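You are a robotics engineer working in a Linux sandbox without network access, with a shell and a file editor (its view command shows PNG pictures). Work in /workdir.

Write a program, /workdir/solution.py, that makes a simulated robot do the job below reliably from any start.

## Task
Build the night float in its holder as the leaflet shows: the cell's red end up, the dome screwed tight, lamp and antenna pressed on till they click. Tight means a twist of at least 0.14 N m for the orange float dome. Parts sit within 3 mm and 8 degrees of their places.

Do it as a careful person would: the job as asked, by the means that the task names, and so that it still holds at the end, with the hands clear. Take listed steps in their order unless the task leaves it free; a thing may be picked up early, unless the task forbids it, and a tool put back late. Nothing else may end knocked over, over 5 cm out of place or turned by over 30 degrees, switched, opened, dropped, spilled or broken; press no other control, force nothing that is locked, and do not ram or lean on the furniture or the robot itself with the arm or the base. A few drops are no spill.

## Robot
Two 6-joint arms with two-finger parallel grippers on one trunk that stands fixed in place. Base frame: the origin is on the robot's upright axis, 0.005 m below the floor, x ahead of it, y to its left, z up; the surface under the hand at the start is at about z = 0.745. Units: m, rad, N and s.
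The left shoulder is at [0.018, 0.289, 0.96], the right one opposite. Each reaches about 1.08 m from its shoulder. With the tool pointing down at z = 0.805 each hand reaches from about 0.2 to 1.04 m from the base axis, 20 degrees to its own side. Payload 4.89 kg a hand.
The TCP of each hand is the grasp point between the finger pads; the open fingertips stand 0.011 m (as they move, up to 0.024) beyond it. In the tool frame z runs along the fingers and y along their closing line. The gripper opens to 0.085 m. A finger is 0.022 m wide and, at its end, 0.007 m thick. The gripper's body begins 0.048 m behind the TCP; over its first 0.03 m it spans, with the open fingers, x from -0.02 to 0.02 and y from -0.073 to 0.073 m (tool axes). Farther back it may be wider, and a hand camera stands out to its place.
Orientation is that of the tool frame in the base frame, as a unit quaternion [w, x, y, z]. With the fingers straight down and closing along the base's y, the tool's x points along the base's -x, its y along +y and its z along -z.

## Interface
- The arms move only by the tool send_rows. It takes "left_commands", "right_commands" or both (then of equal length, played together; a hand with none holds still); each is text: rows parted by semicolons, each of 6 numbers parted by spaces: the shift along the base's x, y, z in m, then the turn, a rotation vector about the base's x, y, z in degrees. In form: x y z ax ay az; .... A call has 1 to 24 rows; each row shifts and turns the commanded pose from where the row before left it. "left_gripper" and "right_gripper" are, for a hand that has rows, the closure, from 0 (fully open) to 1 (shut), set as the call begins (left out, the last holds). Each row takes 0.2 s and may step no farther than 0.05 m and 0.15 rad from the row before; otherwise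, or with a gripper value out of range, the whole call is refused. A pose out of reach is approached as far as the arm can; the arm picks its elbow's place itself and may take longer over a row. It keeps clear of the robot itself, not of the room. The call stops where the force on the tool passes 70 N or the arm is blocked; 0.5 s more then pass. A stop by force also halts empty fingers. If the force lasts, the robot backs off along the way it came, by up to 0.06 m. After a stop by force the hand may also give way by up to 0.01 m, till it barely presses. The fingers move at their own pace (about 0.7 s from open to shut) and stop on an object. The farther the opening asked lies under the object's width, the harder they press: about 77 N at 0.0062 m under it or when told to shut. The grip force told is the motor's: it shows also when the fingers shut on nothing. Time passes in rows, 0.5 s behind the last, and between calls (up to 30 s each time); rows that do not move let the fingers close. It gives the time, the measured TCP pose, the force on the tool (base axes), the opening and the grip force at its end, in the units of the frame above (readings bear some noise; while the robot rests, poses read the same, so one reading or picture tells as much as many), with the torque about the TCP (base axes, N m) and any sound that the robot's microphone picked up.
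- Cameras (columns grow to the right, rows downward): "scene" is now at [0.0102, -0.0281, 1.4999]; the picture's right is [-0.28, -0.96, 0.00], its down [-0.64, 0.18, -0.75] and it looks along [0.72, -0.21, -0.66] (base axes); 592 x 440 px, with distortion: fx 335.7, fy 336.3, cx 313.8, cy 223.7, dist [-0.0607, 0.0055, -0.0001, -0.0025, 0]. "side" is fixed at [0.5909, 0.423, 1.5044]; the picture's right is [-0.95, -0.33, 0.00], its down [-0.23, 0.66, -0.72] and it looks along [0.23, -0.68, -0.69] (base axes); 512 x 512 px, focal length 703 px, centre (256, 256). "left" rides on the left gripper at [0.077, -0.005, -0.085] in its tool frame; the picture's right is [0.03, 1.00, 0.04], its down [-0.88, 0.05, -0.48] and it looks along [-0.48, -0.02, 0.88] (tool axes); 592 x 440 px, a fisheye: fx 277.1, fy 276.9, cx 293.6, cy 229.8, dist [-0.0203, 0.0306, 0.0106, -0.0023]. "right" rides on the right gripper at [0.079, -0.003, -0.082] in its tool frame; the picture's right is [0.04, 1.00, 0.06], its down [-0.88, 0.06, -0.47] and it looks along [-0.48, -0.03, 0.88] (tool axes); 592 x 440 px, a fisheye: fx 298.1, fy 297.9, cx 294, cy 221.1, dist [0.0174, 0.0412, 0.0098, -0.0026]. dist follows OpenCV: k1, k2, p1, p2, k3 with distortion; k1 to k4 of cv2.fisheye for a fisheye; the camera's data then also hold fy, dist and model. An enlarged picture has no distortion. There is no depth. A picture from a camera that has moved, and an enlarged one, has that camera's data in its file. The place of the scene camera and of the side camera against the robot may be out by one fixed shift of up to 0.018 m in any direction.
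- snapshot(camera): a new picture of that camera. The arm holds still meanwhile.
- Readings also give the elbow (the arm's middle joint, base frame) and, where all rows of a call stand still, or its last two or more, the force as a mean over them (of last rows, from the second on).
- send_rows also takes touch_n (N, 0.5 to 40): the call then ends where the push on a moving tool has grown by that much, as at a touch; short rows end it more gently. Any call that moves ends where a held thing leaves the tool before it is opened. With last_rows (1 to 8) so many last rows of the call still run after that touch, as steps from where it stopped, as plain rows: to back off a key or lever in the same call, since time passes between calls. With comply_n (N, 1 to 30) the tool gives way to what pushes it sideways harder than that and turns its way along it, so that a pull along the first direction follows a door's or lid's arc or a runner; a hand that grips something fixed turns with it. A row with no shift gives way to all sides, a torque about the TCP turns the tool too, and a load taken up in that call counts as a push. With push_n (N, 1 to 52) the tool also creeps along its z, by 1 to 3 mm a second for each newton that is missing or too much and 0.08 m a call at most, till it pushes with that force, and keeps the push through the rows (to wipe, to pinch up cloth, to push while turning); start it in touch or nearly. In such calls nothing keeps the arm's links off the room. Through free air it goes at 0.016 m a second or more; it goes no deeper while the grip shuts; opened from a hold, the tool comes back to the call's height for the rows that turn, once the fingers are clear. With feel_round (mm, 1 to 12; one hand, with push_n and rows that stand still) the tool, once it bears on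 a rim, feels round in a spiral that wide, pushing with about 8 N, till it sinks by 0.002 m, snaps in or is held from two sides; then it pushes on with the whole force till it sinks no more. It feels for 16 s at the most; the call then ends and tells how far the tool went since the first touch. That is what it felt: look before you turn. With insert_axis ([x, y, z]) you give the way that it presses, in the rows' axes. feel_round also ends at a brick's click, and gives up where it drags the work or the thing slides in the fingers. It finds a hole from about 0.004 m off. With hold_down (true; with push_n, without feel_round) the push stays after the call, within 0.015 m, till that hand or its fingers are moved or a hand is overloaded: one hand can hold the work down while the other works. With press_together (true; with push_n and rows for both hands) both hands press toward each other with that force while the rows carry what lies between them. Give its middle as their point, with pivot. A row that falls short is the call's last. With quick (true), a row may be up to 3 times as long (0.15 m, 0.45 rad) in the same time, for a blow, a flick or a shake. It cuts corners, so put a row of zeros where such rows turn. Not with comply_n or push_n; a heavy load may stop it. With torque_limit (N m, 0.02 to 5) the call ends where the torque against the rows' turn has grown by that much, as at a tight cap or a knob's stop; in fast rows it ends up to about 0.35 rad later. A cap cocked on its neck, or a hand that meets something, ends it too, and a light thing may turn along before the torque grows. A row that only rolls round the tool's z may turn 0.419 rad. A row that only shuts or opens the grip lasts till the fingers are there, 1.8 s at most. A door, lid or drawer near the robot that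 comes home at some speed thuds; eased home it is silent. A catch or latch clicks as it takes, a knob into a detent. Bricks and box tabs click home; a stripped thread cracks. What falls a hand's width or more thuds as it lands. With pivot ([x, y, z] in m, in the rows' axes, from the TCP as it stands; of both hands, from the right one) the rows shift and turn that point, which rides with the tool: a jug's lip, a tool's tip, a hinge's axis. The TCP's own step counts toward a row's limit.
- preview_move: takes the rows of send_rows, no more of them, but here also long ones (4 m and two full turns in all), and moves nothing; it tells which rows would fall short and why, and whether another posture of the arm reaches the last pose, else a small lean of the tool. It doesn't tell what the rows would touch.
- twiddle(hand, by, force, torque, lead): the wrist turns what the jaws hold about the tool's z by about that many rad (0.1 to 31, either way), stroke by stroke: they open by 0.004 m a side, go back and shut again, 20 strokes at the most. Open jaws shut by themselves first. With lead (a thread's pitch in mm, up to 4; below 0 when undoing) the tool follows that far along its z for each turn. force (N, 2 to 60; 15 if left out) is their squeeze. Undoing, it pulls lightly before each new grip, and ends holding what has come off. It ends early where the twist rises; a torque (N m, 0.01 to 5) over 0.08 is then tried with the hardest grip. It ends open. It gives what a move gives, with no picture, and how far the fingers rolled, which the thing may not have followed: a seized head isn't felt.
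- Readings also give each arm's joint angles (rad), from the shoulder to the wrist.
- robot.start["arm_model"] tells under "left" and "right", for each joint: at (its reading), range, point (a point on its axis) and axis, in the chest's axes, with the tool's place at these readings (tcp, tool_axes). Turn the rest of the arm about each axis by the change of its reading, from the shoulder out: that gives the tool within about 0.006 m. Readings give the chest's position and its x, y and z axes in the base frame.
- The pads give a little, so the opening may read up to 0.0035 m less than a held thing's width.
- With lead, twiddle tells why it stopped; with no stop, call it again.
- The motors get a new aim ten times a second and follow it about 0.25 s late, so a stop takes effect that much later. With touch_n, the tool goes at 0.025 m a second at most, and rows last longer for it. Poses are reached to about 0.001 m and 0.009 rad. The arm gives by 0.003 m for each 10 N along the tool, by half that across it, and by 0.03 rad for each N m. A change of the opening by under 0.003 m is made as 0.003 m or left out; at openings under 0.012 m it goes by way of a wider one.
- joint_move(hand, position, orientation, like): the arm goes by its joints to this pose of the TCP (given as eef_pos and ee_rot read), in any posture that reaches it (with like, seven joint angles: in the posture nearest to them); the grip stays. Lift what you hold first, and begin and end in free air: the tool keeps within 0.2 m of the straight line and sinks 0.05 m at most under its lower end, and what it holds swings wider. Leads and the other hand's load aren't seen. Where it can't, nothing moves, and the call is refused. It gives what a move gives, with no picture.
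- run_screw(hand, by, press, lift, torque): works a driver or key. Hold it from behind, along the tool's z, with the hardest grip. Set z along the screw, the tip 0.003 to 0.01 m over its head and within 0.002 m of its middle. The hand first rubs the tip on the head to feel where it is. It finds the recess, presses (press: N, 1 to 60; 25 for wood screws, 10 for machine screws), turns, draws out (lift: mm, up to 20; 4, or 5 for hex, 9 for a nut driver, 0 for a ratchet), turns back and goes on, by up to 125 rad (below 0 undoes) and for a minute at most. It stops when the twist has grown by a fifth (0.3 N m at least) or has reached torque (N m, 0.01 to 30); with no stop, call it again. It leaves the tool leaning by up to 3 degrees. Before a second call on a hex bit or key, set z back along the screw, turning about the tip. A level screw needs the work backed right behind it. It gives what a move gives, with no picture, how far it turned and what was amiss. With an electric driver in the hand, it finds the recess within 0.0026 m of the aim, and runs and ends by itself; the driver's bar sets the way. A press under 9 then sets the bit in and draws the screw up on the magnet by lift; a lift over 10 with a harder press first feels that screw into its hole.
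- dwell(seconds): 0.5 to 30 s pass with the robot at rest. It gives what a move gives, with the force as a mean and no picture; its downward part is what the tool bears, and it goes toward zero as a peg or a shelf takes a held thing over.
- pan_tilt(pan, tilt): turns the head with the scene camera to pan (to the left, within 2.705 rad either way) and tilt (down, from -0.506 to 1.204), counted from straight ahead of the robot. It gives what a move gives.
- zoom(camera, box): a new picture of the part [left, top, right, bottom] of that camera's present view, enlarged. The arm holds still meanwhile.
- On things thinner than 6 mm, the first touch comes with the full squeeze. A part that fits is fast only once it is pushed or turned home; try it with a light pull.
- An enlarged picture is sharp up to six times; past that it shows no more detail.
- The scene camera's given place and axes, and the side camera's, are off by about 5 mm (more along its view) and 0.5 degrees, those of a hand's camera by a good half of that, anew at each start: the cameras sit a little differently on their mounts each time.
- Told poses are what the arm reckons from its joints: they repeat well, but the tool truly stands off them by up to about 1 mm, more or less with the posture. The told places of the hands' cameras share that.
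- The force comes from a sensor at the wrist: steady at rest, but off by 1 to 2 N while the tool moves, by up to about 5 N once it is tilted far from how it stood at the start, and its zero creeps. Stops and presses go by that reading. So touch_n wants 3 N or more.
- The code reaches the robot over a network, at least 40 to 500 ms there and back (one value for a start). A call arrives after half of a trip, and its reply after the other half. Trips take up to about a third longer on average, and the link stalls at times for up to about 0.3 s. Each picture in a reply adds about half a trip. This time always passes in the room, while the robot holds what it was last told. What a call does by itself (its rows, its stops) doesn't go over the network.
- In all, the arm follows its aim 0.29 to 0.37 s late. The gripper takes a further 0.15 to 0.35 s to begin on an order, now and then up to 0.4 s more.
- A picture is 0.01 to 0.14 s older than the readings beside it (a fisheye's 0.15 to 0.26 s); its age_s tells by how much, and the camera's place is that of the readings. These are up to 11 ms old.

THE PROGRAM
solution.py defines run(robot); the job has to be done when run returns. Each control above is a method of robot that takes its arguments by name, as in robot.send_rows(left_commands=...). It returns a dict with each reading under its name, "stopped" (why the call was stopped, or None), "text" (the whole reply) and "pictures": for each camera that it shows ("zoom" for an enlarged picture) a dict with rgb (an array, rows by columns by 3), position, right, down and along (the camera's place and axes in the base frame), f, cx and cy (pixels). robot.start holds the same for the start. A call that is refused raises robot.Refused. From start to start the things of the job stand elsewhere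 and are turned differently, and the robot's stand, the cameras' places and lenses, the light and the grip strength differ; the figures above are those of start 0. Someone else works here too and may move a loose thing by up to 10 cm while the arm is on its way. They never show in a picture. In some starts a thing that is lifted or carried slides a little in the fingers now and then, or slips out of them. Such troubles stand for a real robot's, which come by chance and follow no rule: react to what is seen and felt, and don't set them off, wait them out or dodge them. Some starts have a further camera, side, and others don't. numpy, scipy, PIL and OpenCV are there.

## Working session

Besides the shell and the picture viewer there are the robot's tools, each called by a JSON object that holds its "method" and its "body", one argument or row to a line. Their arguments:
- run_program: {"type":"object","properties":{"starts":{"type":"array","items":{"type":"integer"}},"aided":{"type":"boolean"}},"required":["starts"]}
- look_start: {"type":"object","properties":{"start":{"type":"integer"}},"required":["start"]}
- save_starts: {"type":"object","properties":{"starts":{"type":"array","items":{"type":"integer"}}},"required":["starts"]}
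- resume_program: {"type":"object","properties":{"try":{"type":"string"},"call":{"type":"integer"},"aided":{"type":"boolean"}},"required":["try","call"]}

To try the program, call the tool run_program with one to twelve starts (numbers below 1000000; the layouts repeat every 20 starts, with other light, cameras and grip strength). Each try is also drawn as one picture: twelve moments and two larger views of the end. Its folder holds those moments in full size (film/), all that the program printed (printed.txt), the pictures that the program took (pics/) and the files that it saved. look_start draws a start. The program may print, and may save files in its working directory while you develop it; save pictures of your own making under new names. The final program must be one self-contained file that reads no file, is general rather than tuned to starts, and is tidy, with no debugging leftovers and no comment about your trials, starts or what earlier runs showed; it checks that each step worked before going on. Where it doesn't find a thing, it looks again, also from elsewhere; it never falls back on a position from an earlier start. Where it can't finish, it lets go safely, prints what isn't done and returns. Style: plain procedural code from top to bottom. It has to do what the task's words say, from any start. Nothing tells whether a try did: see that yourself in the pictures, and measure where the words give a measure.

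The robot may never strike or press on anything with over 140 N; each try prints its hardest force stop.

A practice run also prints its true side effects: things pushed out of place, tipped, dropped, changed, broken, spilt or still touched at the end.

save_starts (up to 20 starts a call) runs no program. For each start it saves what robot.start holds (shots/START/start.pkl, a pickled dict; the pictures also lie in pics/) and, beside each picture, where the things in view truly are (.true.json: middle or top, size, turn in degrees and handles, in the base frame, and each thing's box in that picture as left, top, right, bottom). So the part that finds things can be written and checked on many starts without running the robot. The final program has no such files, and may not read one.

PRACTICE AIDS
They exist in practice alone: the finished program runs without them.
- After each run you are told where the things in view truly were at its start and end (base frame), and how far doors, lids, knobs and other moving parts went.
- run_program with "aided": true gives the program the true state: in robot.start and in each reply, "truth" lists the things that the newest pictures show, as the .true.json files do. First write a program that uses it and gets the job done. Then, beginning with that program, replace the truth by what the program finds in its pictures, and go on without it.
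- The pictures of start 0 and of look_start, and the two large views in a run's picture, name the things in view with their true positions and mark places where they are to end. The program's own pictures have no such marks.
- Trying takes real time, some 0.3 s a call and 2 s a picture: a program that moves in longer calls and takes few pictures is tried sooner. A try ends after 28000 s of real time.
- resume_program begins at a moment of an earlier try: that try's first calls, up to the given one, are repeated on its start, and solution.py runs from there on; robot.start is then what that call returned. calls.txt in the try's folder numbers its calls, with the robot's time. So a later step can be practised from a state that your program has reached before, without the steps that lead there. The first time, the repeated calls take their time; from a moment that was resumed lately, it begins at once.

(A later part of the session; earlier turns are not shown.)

```bash
cd /workdir && cat src/40_fit.py src/50_find.py
```

```text
# ---------------------------------------------------------------- fitting outlines

def tint(finish, rgb):
    """How much these white-balanced colours look like a finish."""
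    if finish in ("white", "black", "pale"):
        return np.log(rgb.min(-1) + 12) * (-0.8 if finish == "black" else 0.8)
    if finish == "bare":
        return 1 - tint("wood", rgb) - tint("orange", rgb) - tint("green", rgb)
    if finish not in TINTS:
        return np.zeros(rgb.shape[:-1])
    first, last, weak, strong = TINTS[finish]
    hue, saturation, value = cv2.split(cv2.cvtColor(rgb.astype(np.float32), cv2.COLOR_RGB2HSV))
    off = np.abs((hue - (first + last) / 2 + 180) % 360 - 180) - (last - first) / 2
    return np.clip(1 - off / 7, 0, 1) * np.clip((saturation * value / (value + 10) - weak) / (strong - weak), 0, 1)


def cast(name, at, ways):
    """The face that each ray meets first (-1 for none) and how far off, all in the drawing's frame."""
    r, z = np.array([corner[:2] for corner in PROFILES[name]], float).T[:, :, None]
    r0, r1, z0, z1 = r[:-1], r[1:], z[:-1], z[1:]
    with np.errstate(all="ignore"):
        flare = (r1 - r0) / (z1 - z0)
        wide = r0 + flare * (at[2] - z0)
        a = dot(ways[:, :2], ways[:, :2]) - (flare * ways[:, 2]) ** 2
        b = ways[:, :2] @ at[:2] - wide * flare * ways[:, 2]
        root = np.sqrt(b * b - a * (at[:2] @ at[:2] - wide ** 2))
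        t = np.where(z0 == z1, (z0 - at[2]) / ways[:, 2], np.stack([-b - root, -b + root]) / a)
        hit = at + t[..., None] * ways
        part = np.where(z0 == z1, (np.hypot(hit[..., 0], hit[..., 1]) - r0) / (r1 - r0), (hit[..., 2] - z0) / (z1 - z0))
        t = np.where((part >= 0) & (part <= 1) & (t > 0), t, np.inf).min(0)
    return np.where(np.isfinite(t.min(0)), t.argmin(0), -1), t.min(0)


def outline(name, at):
    """The edges between finishes seen from a place in the drawing's frame: points, sideways steps, both finishes."""
    points, tangents = [], []
    for (r0, z0, _), (r1, z1, _) in zip(PROFILES[name], PROFILES[name][1:]):
        angle = np.linspace(0, 2 * np.pi, int(5 * r0), endpoint=False)
        points.append(r0 * level(angle) + z0 * UP)
        tangents.append(level(angle + np.pi / 2))
        cosine = (r0 + (r1 - r0) * (at[2] - z0) / (z1 - z0)) / np.hypot(*at[:2]) if z1 > z0 + 1.2 else 1
        for side in (-1, 1) if abs(cosine) < 1 else ():
            out = level(np.arctan2(at[1], at[0]) + side * np.arccos(cosine))
            foot, top, count = r0 * out + z0 * UP, r1 * out + z1 * UP, int((z1 - z0) / 1.2)
            points.append(foot + np.outer(np.arange(count) + 0.5, top - foot) / count)
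            tangents.append(np.tile(top - foot, (count, 1)))
    points = np.concatenate(points)
    sides = unit(np.cross(points - at, np.concatenate(tangents)))
    ways = unit(points - at + np.array([-0.7, -0.03, 0.03, 0.7])[:, None, None] * sides)
    face, depth = [v.reshape(4, -1) for v in cast(name, at, ways.reshape(-1, 3))]
    finish = np.array([corner[2] for corner in PROFILES[name]])[face]
    keep = (finish[0] == finish[1]) & (finish[1] != finish[2]) & (finish[2] == finish[3])
    keep &= (depth[1:3].min(0) > np.linalg.norm(points - at, axis=1) - 2.5) & np.all(finish != "dim", 0)
    return points[keep], sides[keep], finish[1][keep], finish[2][keep]


def placed(points, place):
    return place[0] + mm(points) @ frame(place[1]).T


def edges(name, place, pic, reach):
    """Seeks a thing's edges within reach (mm) of where they should be: points, pixels found, normals, clearness."""
    points, sides, before, after = outline(name, (eye(pic)[0] - place[0]) @ frame(place[1]) / mm(1))
    pixels = project(pic, placed(points, place))
    normals = project(pic, placed(points + sides, place)) - pixels
    steps = np.arange(-24, 25) * max(reach, 1.6) / 18
    keep = in_view(pic, pixels + steps[0] * normals) & in_view(pic, pixels + steps[-1] * normals)
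    keep &= sight_gap(pic, placed(points, place), (name,)) > 0
    points, pixels, normals, before, after = [v[keep] for v in (points, pixels, normals, before, after)]
    if not len(points):
        return points, pixels, normals, np.zeros(0)
    rgb = sample(pic["rgb"], pixels[:, None] + steps[:, None] * normals[:, None]) * S["gains"][pic["camera"]]
    likeness = np.zeros(rgb.shape[:2])
    for finish in set(before) | set(after):
        likeness += tint(finish, rgb) * (1.0 * (before == finish) - (after == finish))[:, None]
    drop = sum(likeness[:, 6 - i:43 - i] - likeness[:, 6 + i:43 + i] for i in (3, 4, 5, 6)) / 4
    slope = np.linalg.norm(rgb[:, 7:44] - rgb[:, 5:42], axis=-1)
    off = np.abs(steps[6:43]) / reach
    score = np.clip(drop, 0, 1) * np.sqrt(slope) * (off <= 1) * (1 - 0.3 * off)
    best, row = np.clip(score.argmax(1), 1, 35), np.arange(len(points))
    low, peak, high = (slope[row, best + i] for i in (-1, 0, 1))
    nudge = np.clip((high - low) / np.maximum(2 * (2 * peak - low - high), 1e-6), -1, 1)
    found = pixels + (steps[best + 6] + nudge * steps[25])[:, None] * normals
    return points, found, normals / dot(normals, normals)[:, None], np.clip(2.5 * drop[row, best] - 0.25, 0, 1)


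def fit(name, place, pics, reaches, shift_by=0.05, tilt_by=1.0, calibrate=False):
    """Fits a place to ever nearer edges in the pictures. Returns it and the share of its edges that each one shows.

    shift_by and tilt_by tell how far off the first place may be. Each picture may drift a little as a whole, as the
    arm's posture puts it out. To calibrate also fits the kit's scale and the camera's correction.
    """
    camera, first, drift = pics[0]["camera"], place, np.ravel([pic.get("drift", (0.0, 0.0)) for pic in pics])
    spread = np.r_[drift + 3, np.ones(3) * shift_by, [tilt_by] * 3, [0.05] + [0.003] * 3 + [0.006] * 3 if calibrate else []]

    def drifted(by):
        return [dict(pic, centre=pic["centre"] + pair) for pic, pair in zip(pics, by.reshape(-1, 2))]

    def moved(points, x):
        centre = middle(name, place)
        return centre + x[:3] + (points - centre) @ turn(x[3:6]).T * (1 + x[6:7].sum())

    def misses(change):
        more, x = np.split(change * spread, [len(drift)])
        fix = S["fixes"][camera] + x[7:] if calibrate else None
        return np.concatenate([dot(project(pic, moved(placed(points, place), x), fix) - found, normals)
                               for pic, (points, found, normals, _) in zip(drifted(drift + more), seen)])

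    for reach in reaches:
        seen = [edges(name, place, pic, reach) for pic in drifted(drift)]
        change, clear = np.zeros(len(spread)), np.concatenate([e[3] for e in seen])
        miss = misses(change)
        slopes = np.stack([(misses(1e-4 * step) - miss) / 1e-4 for step in np.eye(len(spread))], 1)
        gone = np.r_[drift, middle(name, place) - middle(name, first), np.cross(first[1], place[1]), S["scale"] - 1,
                     S["fixes"][camera]][:len(spread)] / spread
        for width in reach * np.array([1, 0.5, 0.3, 0.2, 0.2]):
            weighted = slopes.T * clear / (1 + ((miss + slopes @ change) / width) ** 2) ** 2
            change = -np.linalg.solve(weighted @ slopes + np.eye(len(spread)), weighted @ miss + gone)
        more, x = np.split(change * spread, [len(drift)])
        place, drift = (moved(place[0], x), turn(x[3:6]) @ place[1]), drift + more
        if calibrate:
            S["scale"] *= 1 + x[6]
            S["fixes"][camera] = S["fixes"][camera] + x[7:]
    return place, np.array([support(name, place, pic) for pic in drifted(np.clip(drift, -12, 12))])


def support(name, place, pic, reach=0.8):
    """The share of a thing's edges that a picture shows where this place has them."""
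    points, found, normals, clear = edges(name, place, pic, 1.5 * reach)
    miss = dot(project(pic, placed(points, place)) - found, normals)
    return np.sum(clear * np.clip(1 - (miss / reach) ** 2, 0, 1)) / max(len(points), 15)
# ---------------------------------------------------------------- finding things

def balance(camera, whites):
    """Sets a camera's white balance from colours that should be neutral."""
    whites = whites[whites.max(1) < 248]
    if len(whites) > 10:
        S["gains"][camera] = np.median((whites.mean(1, keepdims=True) + 1) / (whites + 1), 0)


def set_board(foot, yaw):
    """Lays out the board round the foot of the hull, which stands at its middle."""
    axes = turn(yaw * UP)
    S.update(yaw=yaw, table=foot[2] - mm(14), board=(foot - mm(7) * UP, axes, BOARD * S["scale"] / 2))
    S["things"].update(holder=(foot, UP), peg=(foot + axes @ mm(PEG), UP))


def survey(pic):
    """Finds the board and the leaflet behind it in a wide picture. Returns whether both are there."""
    cells = np.stack(np.meshgrid(np.arange(0.2, 1.4, 0.003), np.arange(-0.9, 0.9, 0.003)), -1)

    def plan(z):
        return sample(pic["rgb"], project(pic, np.insert(cells, 2, z, -1))) * S["gains"][pic["camera"]]

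    def patches(mask, least):
        mask = cv2.morphologyEx(mask.astype(np.uint8), cv2.MORPH_CLOSE, np.ones((3, 3)))
        mask = cv2.morphologyEx(mask, cv2.MORPH_OPEN, cv2.getStructuringElement(cv2.MORPH_ELLIPSE, (least, least)))
        borders = cv2.findContours(mask, cv2.RETR_EXTERNAL, cv2.CHAIN_APPROX_SIMPLE)[0]
        return [cells[border[:, 0, 1], border[:, 0, 0]].astype(np.float32) for border in borders]

    def misfit(box):
        return np.abs(np.sort(box[1]) / BOARD[:2] - 1).max()

    top = plan(S["table"] + mm(7))
    boxes = [cv2.minAreaRect(patch) for patch in patches(tint("wood", top) - tint("orange", top) > 0.5, 7)]
    if not boxes or misfit(min(boxes, key=misfit)) > 0.3:
        return False
    centre, size, angle = min(boxes, key=misfit)
    foot = np.r_[centre, S["table"] + mm(14)]
    set_board(foot, np.radians((angle + 90 * (size[0] > size[1]) + 90) % 180 - 90))

    top, gap = plan(S["table"]), box_gap(np.insert(cells, 2, foot[2], -1), S["board"])
    paper = top.min(-1) > 1.35 * np.median(top.min(-1)[(gap > 0.02) & (gap < 0.1)])
    borders = patches(paper & (gap > 0.006) & (gap < 0.24) & (cells[..., 0] > foot[0]), 3)
    if not borders:
        return False
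    corners = cv2.approxPolyDP(cv2.convexHull(max(borders, key=cv2.contourArea)), 0.008, True)[:, 0]
    ends = min(zip(corners, np.roll(corners, 1, 0)), key=lambda pair: np.linalg.norm(sum(pair) / 2 - foot[:2]))
    along = ends[1] - ends[0]
    axes = turn(-np.arctan(along[0] / along[1]) * UP) @ turn([0, np.radians(18), 0])
    half = np.array([0.08, max(np.linalg.norm(along) / 2, 0.2) + 0.02, 0.15])
    S["leaflet"] = (np.r_[sum(ends) / 2, S["table"]] + axes @ (half * [1, 0, 1]), axes, half)
    return True


def spots(name, pic):
    """Where a picture may show a thing, as pairs of a score and a point on the thing; the best comes first."""
    finish, wide, high = MARKS[name]
    z, (at, axes) = S["table"] + mm(14 + high), eye(pic)
    size = np.array(pic["rgb"].shape[1::-1])
    depth = (on_level(pic, size / 2, z) - at) @ axes[:, 2]
    small = np.clip(size * 5 * depth / (pic["focal"][0] * mm(wide)), 24, size).astype(int)
    r = pic["focal"][0] * mm(wide) / depth * small[0] / size[0]
    image = cv2.resize(tint(finish, pic["rgb"] * S["gains"][pic["camera"]]), small, interpolation=cv2.INTER_AREA)
    score = cv2.GaussianBlur(image, (0, 0), 0.55 * r, borderType=cv2.BORDER_CONSTANT) - cv2.GaussianBlur(image, (0, 0), 1.8 * r)
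    peaks = (score > 0.1) & (score == cv2.dilate(score, np.ones((int(4 * r) | 1,) * 2)))
    grid, found = np.stack(np.meshgrid(np.arange(small[0]), np.arange(small[1])), -1) + 0.5, []
    for value, pixel in sorted(zip(score[peaks], grid[peaks]), key=lambda peak: -peak[0])[:25]:
        for _ in range(2 * (name != "hull")):
            weight = image * (np.linalg.norm(grid - pixel, axis=-1) < r * max(1.7 * high / wide, 1.5))
            pixel = np.tensordot(weight, grid, 2) / (weight.sum() + 1e-9)
        pixel = pixel * size / small
        point = on_level(pic, pixel, z)
        if box_gap(point - mm(high) * UP, S["board"]) > 0.002:
            point = on_level(pic, pixel, z - mm(14))
        if box_gap(point, S["board"]) < 0.3 and (name == "hull" or sight_gap(pic, point[None], loose())[0] > 0.001):
            found.append((value, point))
    return found


def loose():
    return [name for name in PARTS if name not in S["fitted"]]


def notice(pics, names):
    """Notes where the pictures show these parts, unless that is where they have been measured."""
    for name in names:
        found = [(score, point, pic) for pic in pics for score, point in spots(name, pic)
                 if all(n != name or np.linalg.norm(point - p) > 0.02 for n, p in S["false"])]
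        if not found:
            continue
        score, point, pic = max(found, key=lambda spot: spot[0])
        if name in S["measured"]:
            off = np.cross(middle(name, S["things"][name]) - point, unit(point - eye(pic)[0]))
            if np.linalg.norm(off) < height(name) / 2 + 0.005:
                continue
        if score > (0.45 if name in S["things"] else 0.2):
            S["things"][name] = (point - mm(MARKS[name][2]) * UP, UP)
            S["measured"].pop(name, None)


def forget(name):
    S["things"].pop(name, None)
    S["measured"].pop(name, None)


def on_board(x, y):
    return S["things"]["holder"][0] + S["board"][1] @ [x, y, 0]


def find_kit():
    """Turns the head over the table till it sees the board. Returns that picture."""
    for pan in (-0.05, 0.5, -0.6):
        call("pan_tilt", pan=pan, tilt=0.78)
        lens = S["lenses"]["scene"] = picture("scene", call("snapshot", camera="scene")["pictures"]["scene"])
        pic = zoom("scene", on_level(lens, lens["centre"], S["table"]), 0.55)
        colours = pic["rgb"].reshape(-1, 3)
        for camera in S["gains"]:
            balance(camera, colours[colours.min(1) > np.percentile(colours.min(1), 80)])
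        if survey(pic):
            S["things"]["hull"] = S["things"]["holder"]
            return pic
    raise Stuck("the kit's board was not found")


def search(name):
    """Looks for a part with the head's camera, then with the hands' cameras from behind and from the sides."""
    for hand in HANDS:
        park(hand)
    forget(name)
    notice([zoom("scene", on_board(0.02, y), 0.2) for y in (-0.16, 0.16)], loose())
    for x, y in ((0.08, 0.1), (0.08, -0.1), (0.04, 0.28), (0.04, -0.28), (-0.1, 0.15), (-0.1, -0.15)):
        if name not in S["things"]:
            hand = HANDS[y < 0]
            park(other(hand))
            pic = look(hand, on_board(x, y), 0.18, [S["lenses"]["scene"]], distance=0.3, slope=60, skip=PARTS)
            notice([pic] if pic else [], loose())
    for x, y in ((-0.25, 0.18), (-0.25, -0.18), (0, 0.42), (0, -0.42)):
        if name not in S["things"]:
            for hand in HANDS:
                park(hand)
            notice([zoom("scene", on_board(x, y), 0.2)], [name])
    return name in S["things"]


def meet(sights, point):
    """The point nearest to these sight lines; on a single line, the one at the height of the given point."""
    across = [np.eye(3) - np.outer(unit(far - at), unit(far - at)) for at, far in sights] + [0.01 * np.outer(UP, UP)]
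    return np.linalg.solve(sum(across), sum(m @ p for m, p in zip(across, [at for at, _ in sights] + [point])))


def free_spots(hand):
    """Points of the board with room about them, the best first."""
    points = np.array([on_board(x, y) for x in np.arange(-0.08, 0.07, 0.035) for y in np.arange(-0.175, 0.18, 0.035)])
    far = np.linalg.norm(points - S["arms"][hand]["base"], axis=1) + np.linalg.norm(points - on_board(0, 0), axis=1)
    return points[np.argsort(0.1 * far - np.minimum(things_gap(points), 0.075))]


def touch_board(hand):
    """Feels how much higher the board is than the cameras put it."""
    for point in free_spots(hand)[:4]:
        hover = point + (fingertip(0.02) + 0.06) * UP
        if not travel(hand, hover, DOWN, 0.02):
            continue
        touched = shift(hand, -0.075 * UP, step=0.004, touch_n=3)
        rise = pose(hand)[0][2] - fingertip(opening(hand)) - point[2]
        glide(hand, hover, DOWN)
        if touched and abs(rise) < 0.0105:
            return rise
    raise Stuck("the board was not felt where the cameras show it")


def calibrate(hand):
    """Looks at the hull from all round and fits its place, the scale and this camera's correction to the pictures."""
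    park(other(hand))
    neck, pics, seen = S["things"]["hull"][0] + mm(77) * UP, [], []
    for distance, slope in ((0.24, 60), (0.18, 56), (0.16, 56), (0.18, 70), (0.22, 50), (0.22, 64)):
        pic = look(hand, neck, 0.045 if pics else 0.075, pics, distance, slope, ("hull",)) if len(pics) < 4 else None
        for point in [point for _, point in spots("hull", pic) if np.linalg.norm(point - neck) < 0.06] + [neck] if pic else []:
            place, shown = fit("hull", (point - mm(77) * UP, UP), [pic], (12, 9, 6, 4, 3, 2, 1), (0.05, 0.05, 0.002), 0.001)
            if shown[0] > 0.35:
                pics.append(pic)
                seen.append((eye(pic)[0], place[0] + mm(77) * UP))
                neck = meet(seen, neck)
                break
    if len(pics) < 3:
        raise Stuck("the hull was not found in its holder")
    place = (np.r_[neck[:2], S["things"]["holder"][0][2]] if S["calibrated"] else neck - mm(77) * UP), UP
    aimed = [dict(pic, drift=project(pic, far) - project(pic, place[0] + mm(77) * UP)) for pic, (_, far) in zip(pics, seen)]
    known = (0.05, 0.05, 0.0001) if S["calibrated"] else 0.05
    place = fit("hull", place, aimed, (3, 2, 1, 1), known, 0.02 if S["fitted"] else 0.001, True)[0]
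    ring = placed(15 * level(np.arange(24) * np.pi / 12) + 83 * UP, place)
    if "lamp" not in S["fitted"]:
        balance(hand, np.concatenate([sample(pic["rgb"], project(pic, ring)[None])[0] for pic in pics]))
    S["things"]["hull"] = place
    S["calibrated"].append(hand)
    return pics


def take_stock():
    """Finds the board, the leaflet and the hull, and ties the cameras to them and to a touch on the board."""
    for hand in HANDS:
        park(hand)
    wide = find_kit()
    pics = calibrate("right")
    for felt in (False, True):
        foot = S["things"]["hull"][0]
        if felt:
            rise = touch_board("right")
            S["fixes"]["right"][:3] += rise * UP @ pics[0]["axes"]
            S["things"]["hull"] = fit("hull", (foot + rise * UP, UP), pics, (3, 2, 1), (0.05, 0.05, 1e-6), 0.001, True)[0]
            foot = S["things"]["hull"][0]
        set_board(foot, S["yaw"])
        survey(wide)
        S["fixes"]["scene"][:3] += (foot - S["things"]["holder"][0]) @ wide["axes"]
        survey(wide)
        set_board(foot, S["yaw"])
        if not felt:
            park("right")
            notice([zoom("scene", on_board(0.02, y), 0.2) for y in (-0.16, 0.16)], PARTS)


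def lowest(name, axis):
    """How far a part's lowest point is above the middle of its foot."""
    return min(mm(z * axis[2] - r * np.hypot(*axis[:2])) for r, z, _ in PROFILES[name])


def recognise(name, point, pics):
    """The place of a part near a point, whichever way it lies, and the share of its edges that each picture shows."""
    def rough(axis):
        return fit(name, (point - mm(MARKS[name][2]) * axis, axis), pics, (7, 5, 3))

    def fine(result):
        return fit(name, result[0], pics, (3, 2, 1, 1))

    def badness(result):
        return -result[1].mean()

    best = fine(rough(UP))
    if best[1].min() < 0.8:
        axes = [np.sin(t) * level(b) + np.cos(t) * UP for t in np.radians((45, 90, 135)) for b in np.arange(8) * np.pi / 4]
        best = min([best] + [fine(r) for r in sorted(map(rough, axes + [-UP]), key=badness)[:4]], key=badness)
    (foot, axis), shown = best
    if name == "ballast" and axis[2] < 0:
        foot, axis = foot + height(name) * axis, -axis
    for ground in (S["table"], S["table"] + mm(14)):
        if degrees_between(axis, UP) < 0.08 / height(name) and abs(foot[2] - ground) < 0.0025:
            foot, axis = np.r_[middle(name, (foot, axis))[:2], ground], UP
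    return (foot, axis), shown


def locate(name, hand):
    """Measures a part from two sides or more. A part that is not where it was thought to be is forgotten."""
    foot, axis = S["things"][name]
    point, taken, pics, sights = foot + mm(MARKS[name][2]) * axis, [], [], []
    for _ in range(5):
        pic = len(taken) - len(pics) < 2 and look(hand, point, 0.045 if pics else 0.07, taken[-3:], skip=(name,))
        if not pic:
            break
        taken.append(pic)
        found = [p for _, p in spots(name, pic) if np.linalg.norm(p - point) < 0.06]
        if not found:
            continue
        pics.append(pic)
        sights.append((eye(pic)[0], found[0]))
        point = meet(sights[-2:], found[0])
        if len(pics) > 1:
            place, shown = recognise(name, point, pics[-3:])
            if np.sort(shown)[-2] > (0.7 if len(taken) < 3 else 0.55):
                S["things"][name] = place
                S["measured"][name] = hand
                return True
    if taken:
        S["false"].append((name, foot + mm(MARKS[name][2]) * axis))
        forget(name)
    return False
```

```bash
cd /workdir && cat src/60_handle.py src/70_build.py src/90_begin.py src/95_run.py
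```

```text
# ---------------------------------------------------------------- picking up and putting down

def girth(name):
    return 2 * mm(WAISTS[name][0])


def grip_of(name, held):
    """For a part's place in the tool frame: how much of its wall the pads hold, and their height over its foot (mm)."""
    tip = fingertip(girth(name))
    wall = held[0] + np.outer(mm(np.arange(*WAISTS[name][1:3], 0.25)), held[1])
    covered = (np.abs(wall[:, 0]) < 0.01) & (np.abs(wall[:, 2] - tip + 0.0185) < 0.018)
    corners = np.array([(x, 0, tip - z) for x in (-0.011, 0.011) for z in (0, 0.037)])
    return covered.sum() / 4, ((corners - held[0]) @ held[1]).min() / mm(1)


def grips(name, leans, rises):
    """Ways to hold a part, as its place in the tool frame, each with a cost."""
    found = []
    for lean in np.radians(leans):
        axis = np.array([np.sin(lean), 0, -np.cos(lean)])
        for rise in rises:
            for aside in (0, -0.003, 0.003, -0.005, 0.005, -0.009, 0.009):
                foot = fingertip(girth(name)) * UP - (mm(rise) + 0.011 * abs(axis[0])) * axis + aside * frame(axis)[:, 0]
                held = grip_of(name, (foot, axis))[0]
                inside = grip_of(name, (foot + 0.002 * UP, axis))[0] and abs(aside * axis[2]) < 0.0055
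                if held >= WAISTS[name][3] and inside:
                    cost = abs(lean) + (lean != 0) + 150 * abs(aside + 0.009 * axis[0]) - 0.1 * min(held, 10)
                    found.append((cost, (foot, axis)))
    return sorted(found, key=lambda grip: grip[0])


def poses_for(held, place, tilt=0.0):
    """The tool's poses, all round the axis of a place, that put a held part there, tilted about the closing line."""
    round_about = turn(np.radians(np.arange(0, 360, 10))[:, None] * UP)
    R = frame(place[1]) @ round_about @ turn([0, tilt, 0]) @ frame(held[1]).T
    return place[0] - R @ held[0], R


def way_up(R):
    """The steepest way in which the fingers slide off a part."""
    return unit(UP - R[..., 1] * R[..., 2:, 1])


def best_pose(hand, p, R, widths, skip, lift=0.06):
    """Of these poses the one that is best to come down to, as a cost and the pose. None if none will do."""
    cost = 0.1 * np.abs(roll_of(hand, p, R) - roll_of(hand, *pose(hand))) + np.where(np.abs(R[:, 2, 1]) > 0.6, np.inf, 0)
    for up, width in [(0, w) for w in widths] + [(lift * t, widths[-1]) for t in (0.25, 0.6, 1)]:
        q = p + up * way_up(R)
        cost[slack(hand, q, R) < 0.002] = np.inf
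        i = np.flatnonzero(np.isfinite(cost))
        if not len(i):
            return None
        ground, things = room(hand, q[i], R[i], width, skip)
        cost[i] += np.where((ground < 0.0008) | (things < 0.0015), np.inf, 25 * np.clip(0.012 - things, 0, 1))
    i = cost.argmin()
    return (cost[i], p[i], R[i]) if np.isfinite(cost[i]) else None


def seat_place(z):
    foot, axis = S["things"]["hull"]
    return foot + mm(z) * axis, axis


def delivery(hand, name, held):
    """The best pose to put a held part on the hull."""
    length, rise = grip_of(name, held)
    if length < WAISTS[name][3] - 2 or rise < 0.6 * SEATS[name][0]:
        return None
    return best_pose(hand, *poses_for(held, seat_place(SEATS[name][2] + 1)), (girth(name), girth(name) + 0.012), (name,), 0.04)


def resting(hand, name, held, tilts):
    """The best pose to put a held part down on the board, at the first of these tilts that can be had."""
    for tilt in np.radians(tilts):
        drop = 0.0005 - lowest(name, np.array([np.sin(tilt), 0, np.cos(tilt)]))
        for point in free_spots(hand)[:6]:
            best = best_pose(hand, *poses_for(held, (point + drop * UP, UP), tilt), (girth(name), girth(name) + 0.014), (name,))
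            if best:
                return best
    return None


def plan_grasp(hand, name, choices, goal):
    """The best of these grips that can be taken and with which the goal can be reached: pose and opening, or None."""
    best = None
    for cost, held in choices:
        if best and best[0] < cost:
            break
        for spare, penalty in ((0.016, 0), (0.008, 0.5)):
            found = best_pose(hand, *poses_for(held, S["things"][name]), (girth(name), girth(name) + spare), (name,))
            if found and (not best or cost + penalty + found[0] < best[0]) and goal(held):
                best = cost + penalty + found[0], found[1], found[2], girth(name) + spare
    return best and best[1:]


def holds(hand, name):
    return abs(opening(hand) - girth(name) + 0.0005) < 0.003


def squeeze(hand, name):
    set_jaws(hand, girth(name) - (0.006 if name == "dome" else 0.009))


def pick(hand, name, p, R, width):
    """Checks from above that the part is still there, and takes it. Returns whether it is in the hand."""
    place, lift = S["things"][name], 0.06 * way_up(R)
    if not travel(hand, p + lift, R, width):
        return False
    pic = zoom(hand, middle(name, place), 0.06)
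    notice([pic], [n for n in loose() if n != name])
    seen, shown = fit(name, place, [pic], (2, 1.5, 1), (0.001, 0.001, 0.0002), 0.0001)
    p = p + seen[0] - place[0]
    if shown[0] < 0.35 or room(hand, p[None], R[None], width, (name,))[1][0] < 0:
        S["measured"].pop(name, None)
        notice([zoom(hand, middle(name, place), 0.15)], [name])
        return False
    blocked = glide(hand, p, R, step=0.005, touch_n=5)
    if blocked and np.linalg.norm(pose(hand)[0] - p) > 0.0025:
        S["measured"].clear()
        glide(hand, p + lift, R)
        return False
    squeeze(hand, name)
    p, R = pose(hand)
    if not holds(hand, name):
        set_jaws(hand, width)
        shift(hand, lift)
        S["measured"].pop(name, None)
        return False
    forget(name)
    S["held"][hand] = name, ((seen[0] - p) @ R * [1, 0, 1], unit(seen[1] @ R * [1, 0, 1]))
    shift(hand, lift, step=0.015)
    return True


def held_place(hand):
    (p, R), (foot, axis) = pose(hand), S["held"][hand][1]
    return p + R @ foot, R @ axis


def check_grip(hand):
    """Measures how the part sits in the fingers. Returns whether it has slid, or None if it cannot be made out."""
    name, place, (p, R) = S["held"][hand][0], held_place(hand), pose(hand)
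    if not holds(hand, name):
        return None
    pic = zoom(hand, middle(name, place), 0.04)
    seen, shown = fit(name, place, [pic], (1.5, 1, 1), 0.0003, 0.01)
    free, more = fit(name, place, [pic], (6, 4, 3, 2, 1, 1), 0.01, 0.3)
    if more[0] < 0.65:
        starts = [(place[0] + R @ [x, 0, z], turn(tilt * R[:, 1]) @ place[1])
                  for x in (-0.006, 0, 0.006) for z in (-0.006, 0, 0.006) for tilt in (-0.6, 0, 0.6)]
        free, more = max((fit(name, start, [pic], (5, 3, 2, 1, 1), 0.01, 0.3) for start in starts), key=lambda r: r[1][0])
    slid = more[0] > shown[0] + 0.15 or np.linalg.norm(seen[0] - place[0]) > 0.0009
    if slid:
        seen, shown = free, more
    if shown[0] < 0.35:
        return None
    S["held"][hand] = name, ((seen[0] - p) @ R * [1, 0, 1], unit(seen[1] @ R * [1, 0, 1]))
    return slid


def release(hand, name):
    S["held"].pop(hand, None)
    set_jaws(hand, girth(name) + 0.012)
    shift(hand, 0.06 * way_up(pose(hand)[1]))


def put_down(hand, tilts=(0, 20, -20, 40, -40, 90, -90, 65, -65)):
    """Puts what a hand holds on a free spot of the board."""
    name, held = S["held"][hand]
    best = holds(hand, name) and resting(hand, name, held, tilts)
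    if best and travel(hand, best[1] + 0.06 * UP, best[2]):
        glide(hand, best[1] - 0.006 * UP, best[2], step=0.004, touch_n=3)
    elif holds(hand, name):
        raise Stuck("there is no way to put the %s down" % name)
    if holds(hand, name):
        S["things"][name] = held_place(hand)
    release(hand, name)


# ---------------------------------------------------------------- building

def inspect(hand, name):
    """Measures the hull anew from two sides, with a part's seat in view. Returns the pictures."""
    park(other(hand))
    if hand not in S["calibrated"]:
        calibrate(hand)
    aim, pics = {"dome": 98, "antenna": 120}.get(name, 85), []
    for _ in range(3):
        pic = look(hand, seat_place(aim)[0], mm(aim - 45) * 0.8, pics, 0.11 + mm(aim) * 0.7, 54, ("hull",) + PARTS)
        pics += [pic] if pic else []
        if len(pics) > 1:
            place, shown = fit("hull", S["things"]["holder"], pics, (4, 3, 2, 1, 1), (0.002, 0.002, 0.0002), 0.02)
            if shown.mean() > 0.35:
                S["things"]["hull"], S["measured"]["hull"] = place, hand
                return pics
    raise Stuck("the hull is not seen in its holder")


def in_bore(hand, name):
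    """Whether the ballast or the cell shows in the hull's bore."""
    top = seat_place(SEATS[name][4] + 0.001 * height(name) / mm(0.001))
    pics = []
    for _ in range(2):
        pic = look(hand, seat_place(80)[0], 0.025, pics, 0.16, 80, ("hull",) + PARTS)
        if pic:
            pics.append(pic)
    return True


def on_seat(hand, name):
    """Looks at a part that was let go over the hull. Returns how far (mm) it sits above home, or None if it is off."""
    forget(name)
    pics = inspect(hand, name)
    place, shown = recognise(name, seat_place(max(SEATS[name][3:]) + MARKS[name][2] - 3)[0], pics)
    if shown.mean() < 0.55:
        return 0.0 if name in PARTS[:2] and in_bore(hand, name) else None
    S["things"][name], S["measured"][name] = place, hand
    off = (place[0] - seat_place(SEATS[name][4])[0]) @ frame(S["things"]["hull"][1]) / mm(1)
    straight = np.hypot(*off[:2]) < 2.5 and degrees_between(place[1], S["things"]["hull"][1]) < 7
    return off[2] if straight and name in PARTS[2:] else None


def fetch(name):
    """Finds a part and takes it in a grip in which it can be fitted. Returns the hand that holds it, or None.

    A part that cannot be taken that way is moved to a free spot of the board, nearer to upright.
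    """
    if name not in S["things"] and not search(name):
        S["false"].clear()
        return None
    far = {hand: np.linalg.norm((S["things"][name][0] - S["arms"][hand]["base"])[:2]) for hand in HANDS}
    for hand in HANDS[::-1] if far["right"] < max(0.84, far["left"]) else HANDS:
        park(other(hand))
        if S["measured"].get("hull") != hand:
            inspect(hand, name)
        for near in [n for n in loose() if n != name and n in S["things"] and n not in S["measured"]]:
            if np.linalg.norm(S["things"][near][0] - S["things"][name][0]) < radius(name) + radius(near) + 0.045:
                locate(near, hand)
        if S["measured"].get(name) != hand and not locate(name, hand):
            if name in S["things"]:
                continue
            return None
        choices = grips(name, range(-90, 91, 15), [SEATS[name][0]])
        grasp = plan_grasp(hand, name, choices, lambda held: delivery(hand, name, held))
        if grasp:
            return hand if pick(hand, name, *grasp) else None
        choices = grips(name, range(-150, 151, 15), (2, -4, -10))
        for tilts in ((0,), (20, -20, 35, -35) if radius(name) > height(name) / 3 else (), (90, -90)):
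            grasp = plan_grasp(hand, name, choices, lambda held: resting(hand, name, held, tilts))
            if grasp:
                if pick(hand, name, *grasp):
                    put_down(hand)
                return None
    S["measured"].clear()
    return None


def depth(hand):
    """The height of the held part's foot on the hull, in mm."""
    foot, axis = S["things"]["hull"]
    return (held_place(hand)[0] - foot) @ axis / mm(1)


def offer(hand, name):
    """Brings the held part over the hull and lowers it into its seat. Returns whether it went in.

    If it has slid in the fingers it is lined up again. If it bears on the rim, it is tried a little to each side.
    """
    _, free, rim, inside, home = SEATS[name]
    nudges = [np.zeros(3)] * 2 + list(0.002 * level(np.radians((0, 180, 60, 240, 120, 300))))
    for _ in range(14):
        best = nudges and delivery(hand, name, S["held"][hand][1])
        if not best:
            return False
        R = best[2]

        def at(z):
            return seat_place(z)[0] - R @ S["held"][hand][1][0] + nudges[0]

        near = np.linalg.norm(at(free) - pose(hand)[0]) < 0.012 and np.abs(R - pose(hand)[1]).max() < 0.2
        if not near and not travel(hand, at(free + 20), R):
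            return False
        glide(hand, at(free), R)
        slid = check_grip(hand)
        if slid is None:
            return False
        if slid:
            continue
        glide(hand, at(free), R)
        glide(hand, at(inside if name in PARTS[:2] else home - 2), R, step=0.0015, touch_n=3)
        if not holds(hand, name):
            return False
        if not check_grip(hand) and depth(hand) < inside + 1.2:
            return True
        glide(hand, at(free), R)
        nudges.pop(0)
    return False


def take_hold(hand, name, rise, R=None):
    """Comes down round a part on the hull, with the fingertips this far (mm) above its home. Returns the pose."""
    held = ((fingertip(girth(name)) + mm(rise)) * UP, -UP)
    foot = np.r_[S["things"][name][0][:2], seat_place(SEATS[name][4])[0][2]]
    if R is None:
        best = best_pose(hand, *poses_for(held, (foot, UP)), (girth(name) + 0.01,), ("hull",) + PARTS)
        R = best[2] if best else DOWN
    p = foot - R @ held[0]
    if not travel(hand, p + 0.06 * UP, R, girth(name) + 0.01) or glide(hand, p, R, step=0.005, touch_n=5):
        raise Stuck("the %s cannot be reached on the hull" % name)
    return p, R


def clicked():
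    """Whether the last thing heard of a push fit was its click."""
    return [word for word in S["heard"] if word in ("snap", "click", "pop")][-1:] in (["snap"], ["click"])


def press(hand, name):
    """Presses the lamp or the antenna straight down till it clicks, and eases off. Returns whether it clicked."""
    start = take_hold(hand, name, 4.7)[0]
    zero = force(hand)[2]
    squeeze(hand, name)

    def step(dz):
        shift(hand, np.r_[0.5 * (start - pose(hand)[0])[:2], dz])

    for _ in range(40):
        if not holds(hand, name) or force(hand)[2] - zero > (8 if clicked() else 55) or start[2] - pose(hand)[0][2] > mm(8):
            break
        step(-0.002)
    for _ in range(20):
        if force(hand)[2] - zero < 2.5:
            break
        step(min(0.005, (force(hand)[2] - zero) / 2400))
    release(hand, name)
    return clicked()


def hold_hull(hand):
    """Grips the hull from the side, under its shoulder. Returns the bearing of the hand from the hull."""
    park(other(hand))
    axis = np.array([np.sin(np.radians(75)), 0, -np.cos(np.radians(75))])
    p, R = poses_for((0.008 * UP - mm(61) * axis, axis), S["things"]["holder"])
    way = [p - back * R[:, :, 2] for back in (0, 0.02, 0.045, 0.07)]
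    gap = np.min([room(hand, q, R, 0.07, ("hull", "cell", "lamp", "dome")) for q in way], (0, 1))
    reach = np.min([slack(hand, q, R) for q in way], 0)
    cost = degrees_between(-R[:, :, 2] * [1, 1, 0], level(np.radians(110))) / 30 + 200 * np.clip(0.012 - gap, 0, 1)
    for i in [i for i in np.argsort(cost) if gap[i] > 0.003 and reach[i] > 0.003][:5]:
        if not travel(hand, way[-1][i], R[i], 0.07):
            continue
        if not glide(hand, p[i], R[i], step=0.005, touch_n=6):
            glide(hand, p[i], R[i])
            set_jaws(hand, mm(44) - 0.006)
            if abs(opening(hand) - mm(43)) < 0.003:
                return np.arctan2(-R[i, 1, 2], -R[i, 0, 2])
        let_hull_go(hand)
    raise Stuck("the hull cannot be held")


def let_hull_go(hand):
    set_jaws(hand, 0.07)
    shift(hand, -0.07 * pose(hand)[1][:, 2])
    park(hand)


def twist(hand):
    return S["now"][hand + "_ft_torque"][2]


def screw(hand, name):
    """Screws the dome down in strokes while the other hand holds the hull. Returns whether it came tight."""
    bearing, snug, tight = hold_hull(other(hand)), False, False
    try:
        S["things"][name] = S["things"]["holder"][0] + mm(81) * UP, UP
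        p, R = take_hold(hand, name, 9, turn((bearing + np.radians(44)) * UP) @ DOWN)
        zero = twist(hand)
        for _ in range(18):
            glide(hand, p, R)
            squeeze(hand, name)
            if not holds(hand, name):
                break
            if not snug:
                snug = send(hand, [np.radians([0, 0, 0, 0, 0, -4])] * 22, push_n=4, torque_limit=0.08)
            elif send(hand, [np.radians([0, 0, 0, 0, 0, -1.5])] * 24, torque_limit=TIGHT):
                for _ in range(25):
                    shift(hand, np.zeros(3), np.radians(-0.6) * UP)
                    tight = twist(hand) - zero > TIGHT
                    if tight:
                        break
            if tight:
                break
            set_jaws(hand, girth(name) + 0.01)
            glide(hand, p, R)
    finally:
        release(hand, name)
        park(hand)
        let_hull_go(other(hand))
    return tight


def install(name):
    """Fetches a part, puts it on the hull and makes it fast, beginning again wherever a check fails."""
    for _ in range(12):
        hand = fetch(name)
        if not hand:
            continue
        S["heard"].clear()
        if offer(hand, name):
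            release(hand, name)
        elif holds(hand, name):
            put_down(hand)
            continue
        else:
            release(hand, name)
        fasten = {"lamp": press, "dome": screw, "antenna": press}.get(name)
        hand = "right" if fasten else hand
        above, fast = on_seat(hand, name), not fasten
        for _ in range(3):
            if above is not None and not (fast and above < 2.6):
                fast = fasten(hand, name)
                above = on_seat(hand, name)
        if above is not None:
            if not (fast and above < 2.6):
                raise Stuck("the %s does not go home" % name)
            S["things"][name] = seat_place(SEATS[name][4])
            S["fitted"].append(name)
            return
    raise Stuck("the %s could not be brought to its seat" % name)


def begin(robot):
    start = robot.start
    S.clear()
    S.update(robot=robot, now=start, heard=[], held={}, things={}, fitted=[], measured={}, false=[], calibrated=[],
             scale=1.0, table=0.745)
    S["arms"] = {hand: read_arm(start, hand) for hand in HANDS}
    S["lenses"] = {camera: picture(camera, data) for camera, data in start["pictures"].items()}
    S["fixes"] = {camera: np.zeros(6) for camera in S["lenses"]}
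    S["gains"] = {camera: np.ones(3) for camera in S["lenses"]}
    S["mounts"] = {}
    for hand in HANDS:
        (p, R), lens = pose(hand), S["lenses"][hand]
        S["mounts"][hand] = (lens["at"] - p) @ R, R.T @ lens["axes"]


def run(robot):
    begin(robot)
    S["board"] = (np.array([0.75, 0, 0.7]), np.eye(3), np.array([0.3, 0.5, 0.16]))
    S["leaflet"] = (np.array([1.2, 0, 0.8]), np.eye(3), np.array([0.38, 0.6, 0.2]))
    try:
        take_stock()
        S["measured"]["hull"] = "right"
        for name in PARTS:
            install(name)
        print("The night float is built.")
    except Stuck as reason:
        print("Not done: %s. Still to be fitted: %s." % (reason, ", ".join(loose())))
    for hand in HANDS:
        park(hand)
```

```bash
cd /workdir && cat dev/hook.py dev/lib.py dev/tile.py; cat build.sh; ls runs
```

```text
# ======== development hooks
import pickle as _pk, time as _tm, traceback as _tb
np.set_printoptions(precision=1,suppress=True,linewidth=170)
_T={}; _N=[0]; _P=[]; _OV=[]; _D=[0]
_LF=open('log.txt','w')
def _log(*a): print('%d %.0f%s'%(_N[0],S['now']['clock'],' '*_D[0]),*a,file=_LF,flush=True)
def _tru(r):
    for t in r.get('truth') or []:
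        if 'starter' not in t['name']: _T[{'insert':'lamp'}.get(t['name'].split()[-1],t['name'].split()[-1])]=t
_call=call
def call(control,**a):
    _N[0]+=1; r=_call(control,**a); _tru(r)
    if r.get('stopped') or 'heard:' in r['text']:
        h='left' if 'left_commands' in a else 'right'
        _log('!',control,re.sub(r'^.*?: ','',str(r.get('stopped')))[:50],re.findall(r'heard: (.*)',r['text']),np.array(r[h+'_eef_pos'])*1000,r[h+'_wrist_force'],r[h+'_ft_torque'][2],r[h+'_gripper_width'])
    return r
_zoom=zoom
def zoom(camera,point,reach):
    p=_zoom(camera,point,reach); p['id']=_N[0]
    q=dict(p); q['rgb']=cv2.imencode('.jpg',np.clip(p['rgb'],0,255).astype(np.uint8)[:,:,::-1],[1,96,cv2.IMWRITE_JPEG_SAMPLING_FACTOR,cv2.IMWRITE_JPEG_SAMPLING_FACTOR_444])[1]
    q['S']=_pk.loads(_pk.dumps({k:(v if k!='now' else {a:b for a,b in v.items() if a not in('pictures','text','arm_model','truth')}) for k,v in S.items() if k not in('robot','lenses')})); q['T']=dict(_T); q['why']=[f.name for f in _tb.extract_stack()[:-1] if f.name not in('w','look')][-1]
    _P.append(q); return p
def _fmt(v):
    if isinstance(v,np.ndarray): return str(v*1000) if v.shape==(3,) else 'R(z %s x %s)'%(v[:,2],v[:,0]) if v.shape==(3,3) else str(v)
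    if isinstance(v,(tuple,list)): return '('+', '.join(_fmt(x) for x in v[:4])+')'
    if isinstance(v,dict): return 'pic'
    if isinstance(v,float): return '%.4g'%v
    return '' if callable(v) else str(v)[:40]
def _desc(name,pl):
    t=_T.get(name); s='mid %s tilt %.1f'%(middle(name,pl)*1000,degrees_between(pl[1],UP))
    return s+(' | err %s true tilt %s'%((middle(name,pl)-t['centre'])*1000,t['tilt']) if t else '')
def _over(name,pl,pics):
    for p in pics:
        im=np.clip(p['rgb'],0,255).astype(np.uint8); pts,found,nrm,w=edges(name,pl,p,1.2)
        for a,c in zip(project(p,placed(pts,pl)),w): cv2.circle(im,tuple(int(v*16) for v in a-.5),26,(0,255,255) if c>.5 else (255,0,255),-1,cv2.LINE_AA,4)
        im=cv2.resize(im,(300,300),interpolation=cv2.INTER_AREA); cv2.putText(im,'%d %s'%(p['id'],name),(3,14),0,.5,(255,255,0)); cv2.imwrite('o%04d_%s.jpg'%(p['id'],name),im[:,:,::-1])
_fit=fit
def fit(name,place,pics,*a,**k):
    r=_fit(name,place,pics,*a,**k); who=_tb.extract_stack()[-2].name
    if who not in('rough','fine','<listcomp>','<genexpr>') and not (who=='calibrate' and len(pics)==1):
        _log('fit',who,name,[round(float(v),2) for v in r[1]],'moved',(r[0][0]-place[0])*1000,'%.1f deg'%degrees_between(r[0][1],place[1]),_desc(name,r[0])); _over(name,r[0],pics)
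    return r
_rec=recognise
def recognise(name,point,pics):
    t=_tm.process_time(); r=_rec(name,point,pics); _log('recognise',name,[round(float(v),2) for v in r[1]],_desc(name,r[0]),'%.1fs'%(_tm.process_time()-t)); _over(name,r[0],pics); return r
def _wrap(n,quiet=False):
    f=globals()[n]
    def w(*a,**k):
        _D[0]+=1; t=_tm.process_time()
        try: r=f(*a,**k)
        finally: _D[0]-=1
        if not quiet or not r: _log(n,*[_fmt(x) for x in a[:2]],'->',_fmt(r),'%.1fs'%(_tm.process_time()-t))
        return r
    globals()[n]=w
for _n in 'search touch_board locate plan_grasp pick check_grip put_down on_seat in_bore depth offer press hold_hull screw install'.split():
    if _n in globals(): _wrap(_n)
for _n in ('travel','look'): _wrap(_n,True)
_run=run
def run(robot):
    _tru(robot.start)
    try: _run(robot)
    finally:
        _log('end scale %.3f'%S['scale'],'heights',{n:round((t['centre'][2]-_T['hull']['centre'][2])/mm(1)+44.7-BULK[n][-1][2]/2-SEATS[n][4],1) for n,t in _T.items() if n in PARTS},'hull tilt',_T.get('hull',{}).get('tilt')); _pk.dump(_P,open('pics.pkl','wb'))
import pickle,glob,time,sys,os
import numpy as np
np.set_printoptions(precision=4,suppress=True,linewidth=170)
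for f in sorted(glob.glob('/workdir/src/*.py')): exec(compile(open(f).read(),f,'exec'))
class Fake:
    def __init__(s,start): s.start=start; s.r={k:v for k,v in start.items()}; s.n=0
    def send_rows(s,**a):
        s.r=dict(s.r)
        for h in HANDS:
            if h+'_gripper' in a: s.r[h+'_gripper_width']=0.085*(1-a[h+'_gripper'])
            if h+'_commands' in a:
                w,x,y,z=s.r[h+'_ee_rot']; R=Rotation.from_quat([x,y,z,w]); p=np.array(s.r[h+'_eef_pos'])
                for row in a[h+'_commands'].split(';'):
                    v=np.array(row.split(),float); assert np.linalg.norm(v[:3])<=0.05 and np.linalg.norm(v[3:])<=8.59,v
                    p=p+v[:3]; R=Rotation.from_rotvec(np.radians(v[3:]))*R; s.n+=1
                q=R.as_quat(); s.r[h+'_eef_pos']=list(p); s.r[h+'_ee_rot']=[q[3],*q[:3]]
        return s.r
def load(f):
    D=pickle.load(open(f,'rb'))
    begin(Fake(pickle.load(open('/workdir/shots/0/start.pkl','rb'))))
    S.update(D['S'])
    for p in D['P']:
        p['rgb']=cv2.GaussianBlur(cv2.imdecode(p['rgb'],1).astype(np.float32),(0,0),1.0)
        if 'fingers' not in p: p['fingers']=finger_boxes(*p['pose'],0.085) if p['pose'] else []
    return D
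def tile(ims,cols,w,out='/workdir/view/t.png',labels=None):
    o=[]
    for i,im in enumerate(ims):
        im=np.ascontiguousarray(np.clip(im[:,:,::-1],0,255).astype(np.uint8)); im=cv2.resize(im,(w,int(w*im.shape[0]/im.shape[1])),interpolation=cv2.INTER_AREA)
        if labels: cv2.putText(im,str(labels[i]),(3,14),0,0.45,(0,255,255),1)
        o.append(im)
    h=max(i.shape[0] for i in o); o=[np.vstack([i,np.zeros((h-i.shape[0],w,3),np.uint8)]) for i in o]
    while len(o)%cols: o.append(np.zeros_like(o[0]))
    cv2.imwrite(out,np.vstack([np.hstack(o[i:i+cols]) for i in range(0,len(o),cols)]))

def draw(name,place,pic,reach=1.0,im=None):
    im=pic['rgb'].astype(np.uint8) if im is None else im
    pts,found,nrm,w=edges(name,place,pic,reach)
    px=project(pic,placed(pts,place))
    for a,b,c in zip(px,found,w):
        cv2.circle(im,tuple(int(v*16) for v in a-.5),20,(0,255,255) if c>.5 else (255,0,255),-1,cv2.LINE_AA,4)
        if c>.5: cv2.line(im,tuple(int(v*16) for v in a-.5),tuple(int(v*16) for v in b-.5),(255,255,0),1,cv2.LINE_AA,4)
    return im
STARTS=(1,2,3,4,5,7,8,14,15,17,18,41)

def prof_rows(name,place,pic,reach):
    pts,found,nrm,w=edges(name,place,pic,reach)
    P=np.array([c[:2] for c in PROFILES[name]],float)
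    rz=np.c_[np.hypot(pts[:,0],pts[:,1]),pts[:,2]]
    d=P[1:]-P[:-1]; t=np.clip(((rz[:,None]-P[:-1])*d).sum(-1)/(d*d).sum(-1),0,1)
    seg=np.linalg.norm(P[:-1]+t[...,None]*d-rz[:,None],axis=-1).argmin(1); t=t[np.arange(len(seg)),seg]
    f=lambda q: dot(project(pic,placed(q,place))-found,nrm)
    m=f(pts); gr=(f(pts+0.01*unit(pts*[1,1,0]))-m)/0.01; gz=(f(pts+0.01*UP)-m)/0.01
    J=np.zeros((len(pts),len(P),2)); i=np.arange(len(pts))
    J[i,seg,0]+=gr*(1-t); J[i,seg+1,0]+=gr*t; J[i,seg,1]+=gz*(1-t); J[i,seg+1,1]+=gz*t
    Jp=np.stack([(f(pts+0.01*e)-m)/0.01 for e in np.eye(3)],1)
    return J.reshape(len(pts),-1),m,w/(1+(m/(0.3*reach))**2)**2,Jp
def prof_update(name,rows,fixed=()):
    P=np.array([c[:2] for c in PROFILES[name]],float); n=P.size
    A=np.eye(n)*1.0; b=np.zeros(n)
    for J,m,w,Jp in rows:
        # each picture may shift freely across its line of sight
        H=np.linalg.inv((Jp.T*w)@Jp+np.eye(3)*0.5); K=(J.T*w)@Jp
        A+=(J.T*w)@J-K@H@K.T; b+=(J.T*w)@m-K@H@((Jp.T*w)@m)
    for i,k in list(fixed)+[(i,0) for i in range(len(P)) if P[i,0]==0]: A[2*i+k,2*i+k]+=1e9
    P-=np.linalg.solve(A,b).reshape(-1,2)
    PROFILES[name]=[(round(float(p[0]),2),round(float(p[1]),2),c[2]) for p,c in zip(P,PROFILES[name])]
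    return np.sqrt(np.diag(np.linalg.inv(A))).reshape(-1,2)
import sys,cv2,numpy as np,os
out,cols,w=sys.argv[1],int(sys.argv[2]),int(sys.argv[3])
ims=[]
for f in sys.argv[4:]:
    im=cv2.imread(f); im=cv2.resize(im,(w,int(w*im.shape[0]/im.shape[1])),interpolation=cv2.INTER_AREA if w<im.shape[1] else cv2.INTER_CUBIC)
    p=f.split('/')
    cv2.putText(im,(p[-3] if len(p)>2 else '')[-14:]+' '+os.path.basename(f)[:-4],(3,14),0,0.45,(0,255,255),1); ims.append(im)
h=max(i.shape[0] for i in ims)
ims=[np.vstack([i,np.zeros((h-i.shape[0],w,3),np.uint8)]) for i in ims]
while len(ims)%cols: ims.append(np.zeros_like(ims[0]))
cv2.imwrite(out,np.vstack([np.hstack(ims[i:i+cols]) for i in range(0,len(ims),cols)]))
#!/bin/bash
cd /workdir; cat src/*.py "$@" > solution.py; python3 -m py_compile solution.py && wc -l solution.py
002_start0
004_start0
005_start0
006_start0
007_start0
008_start0
009_start0
010_start0
011_start0
012_start0
012_start1
013_start1
013_start14
013_start15
013_start17
013_start18
013_start2
013_start3
013_start4
013_start41
013_start5
013_start7
013_start8
014_start3
015_start1
015_start17
015_start2
015_start3
015_start41
015_start8
```

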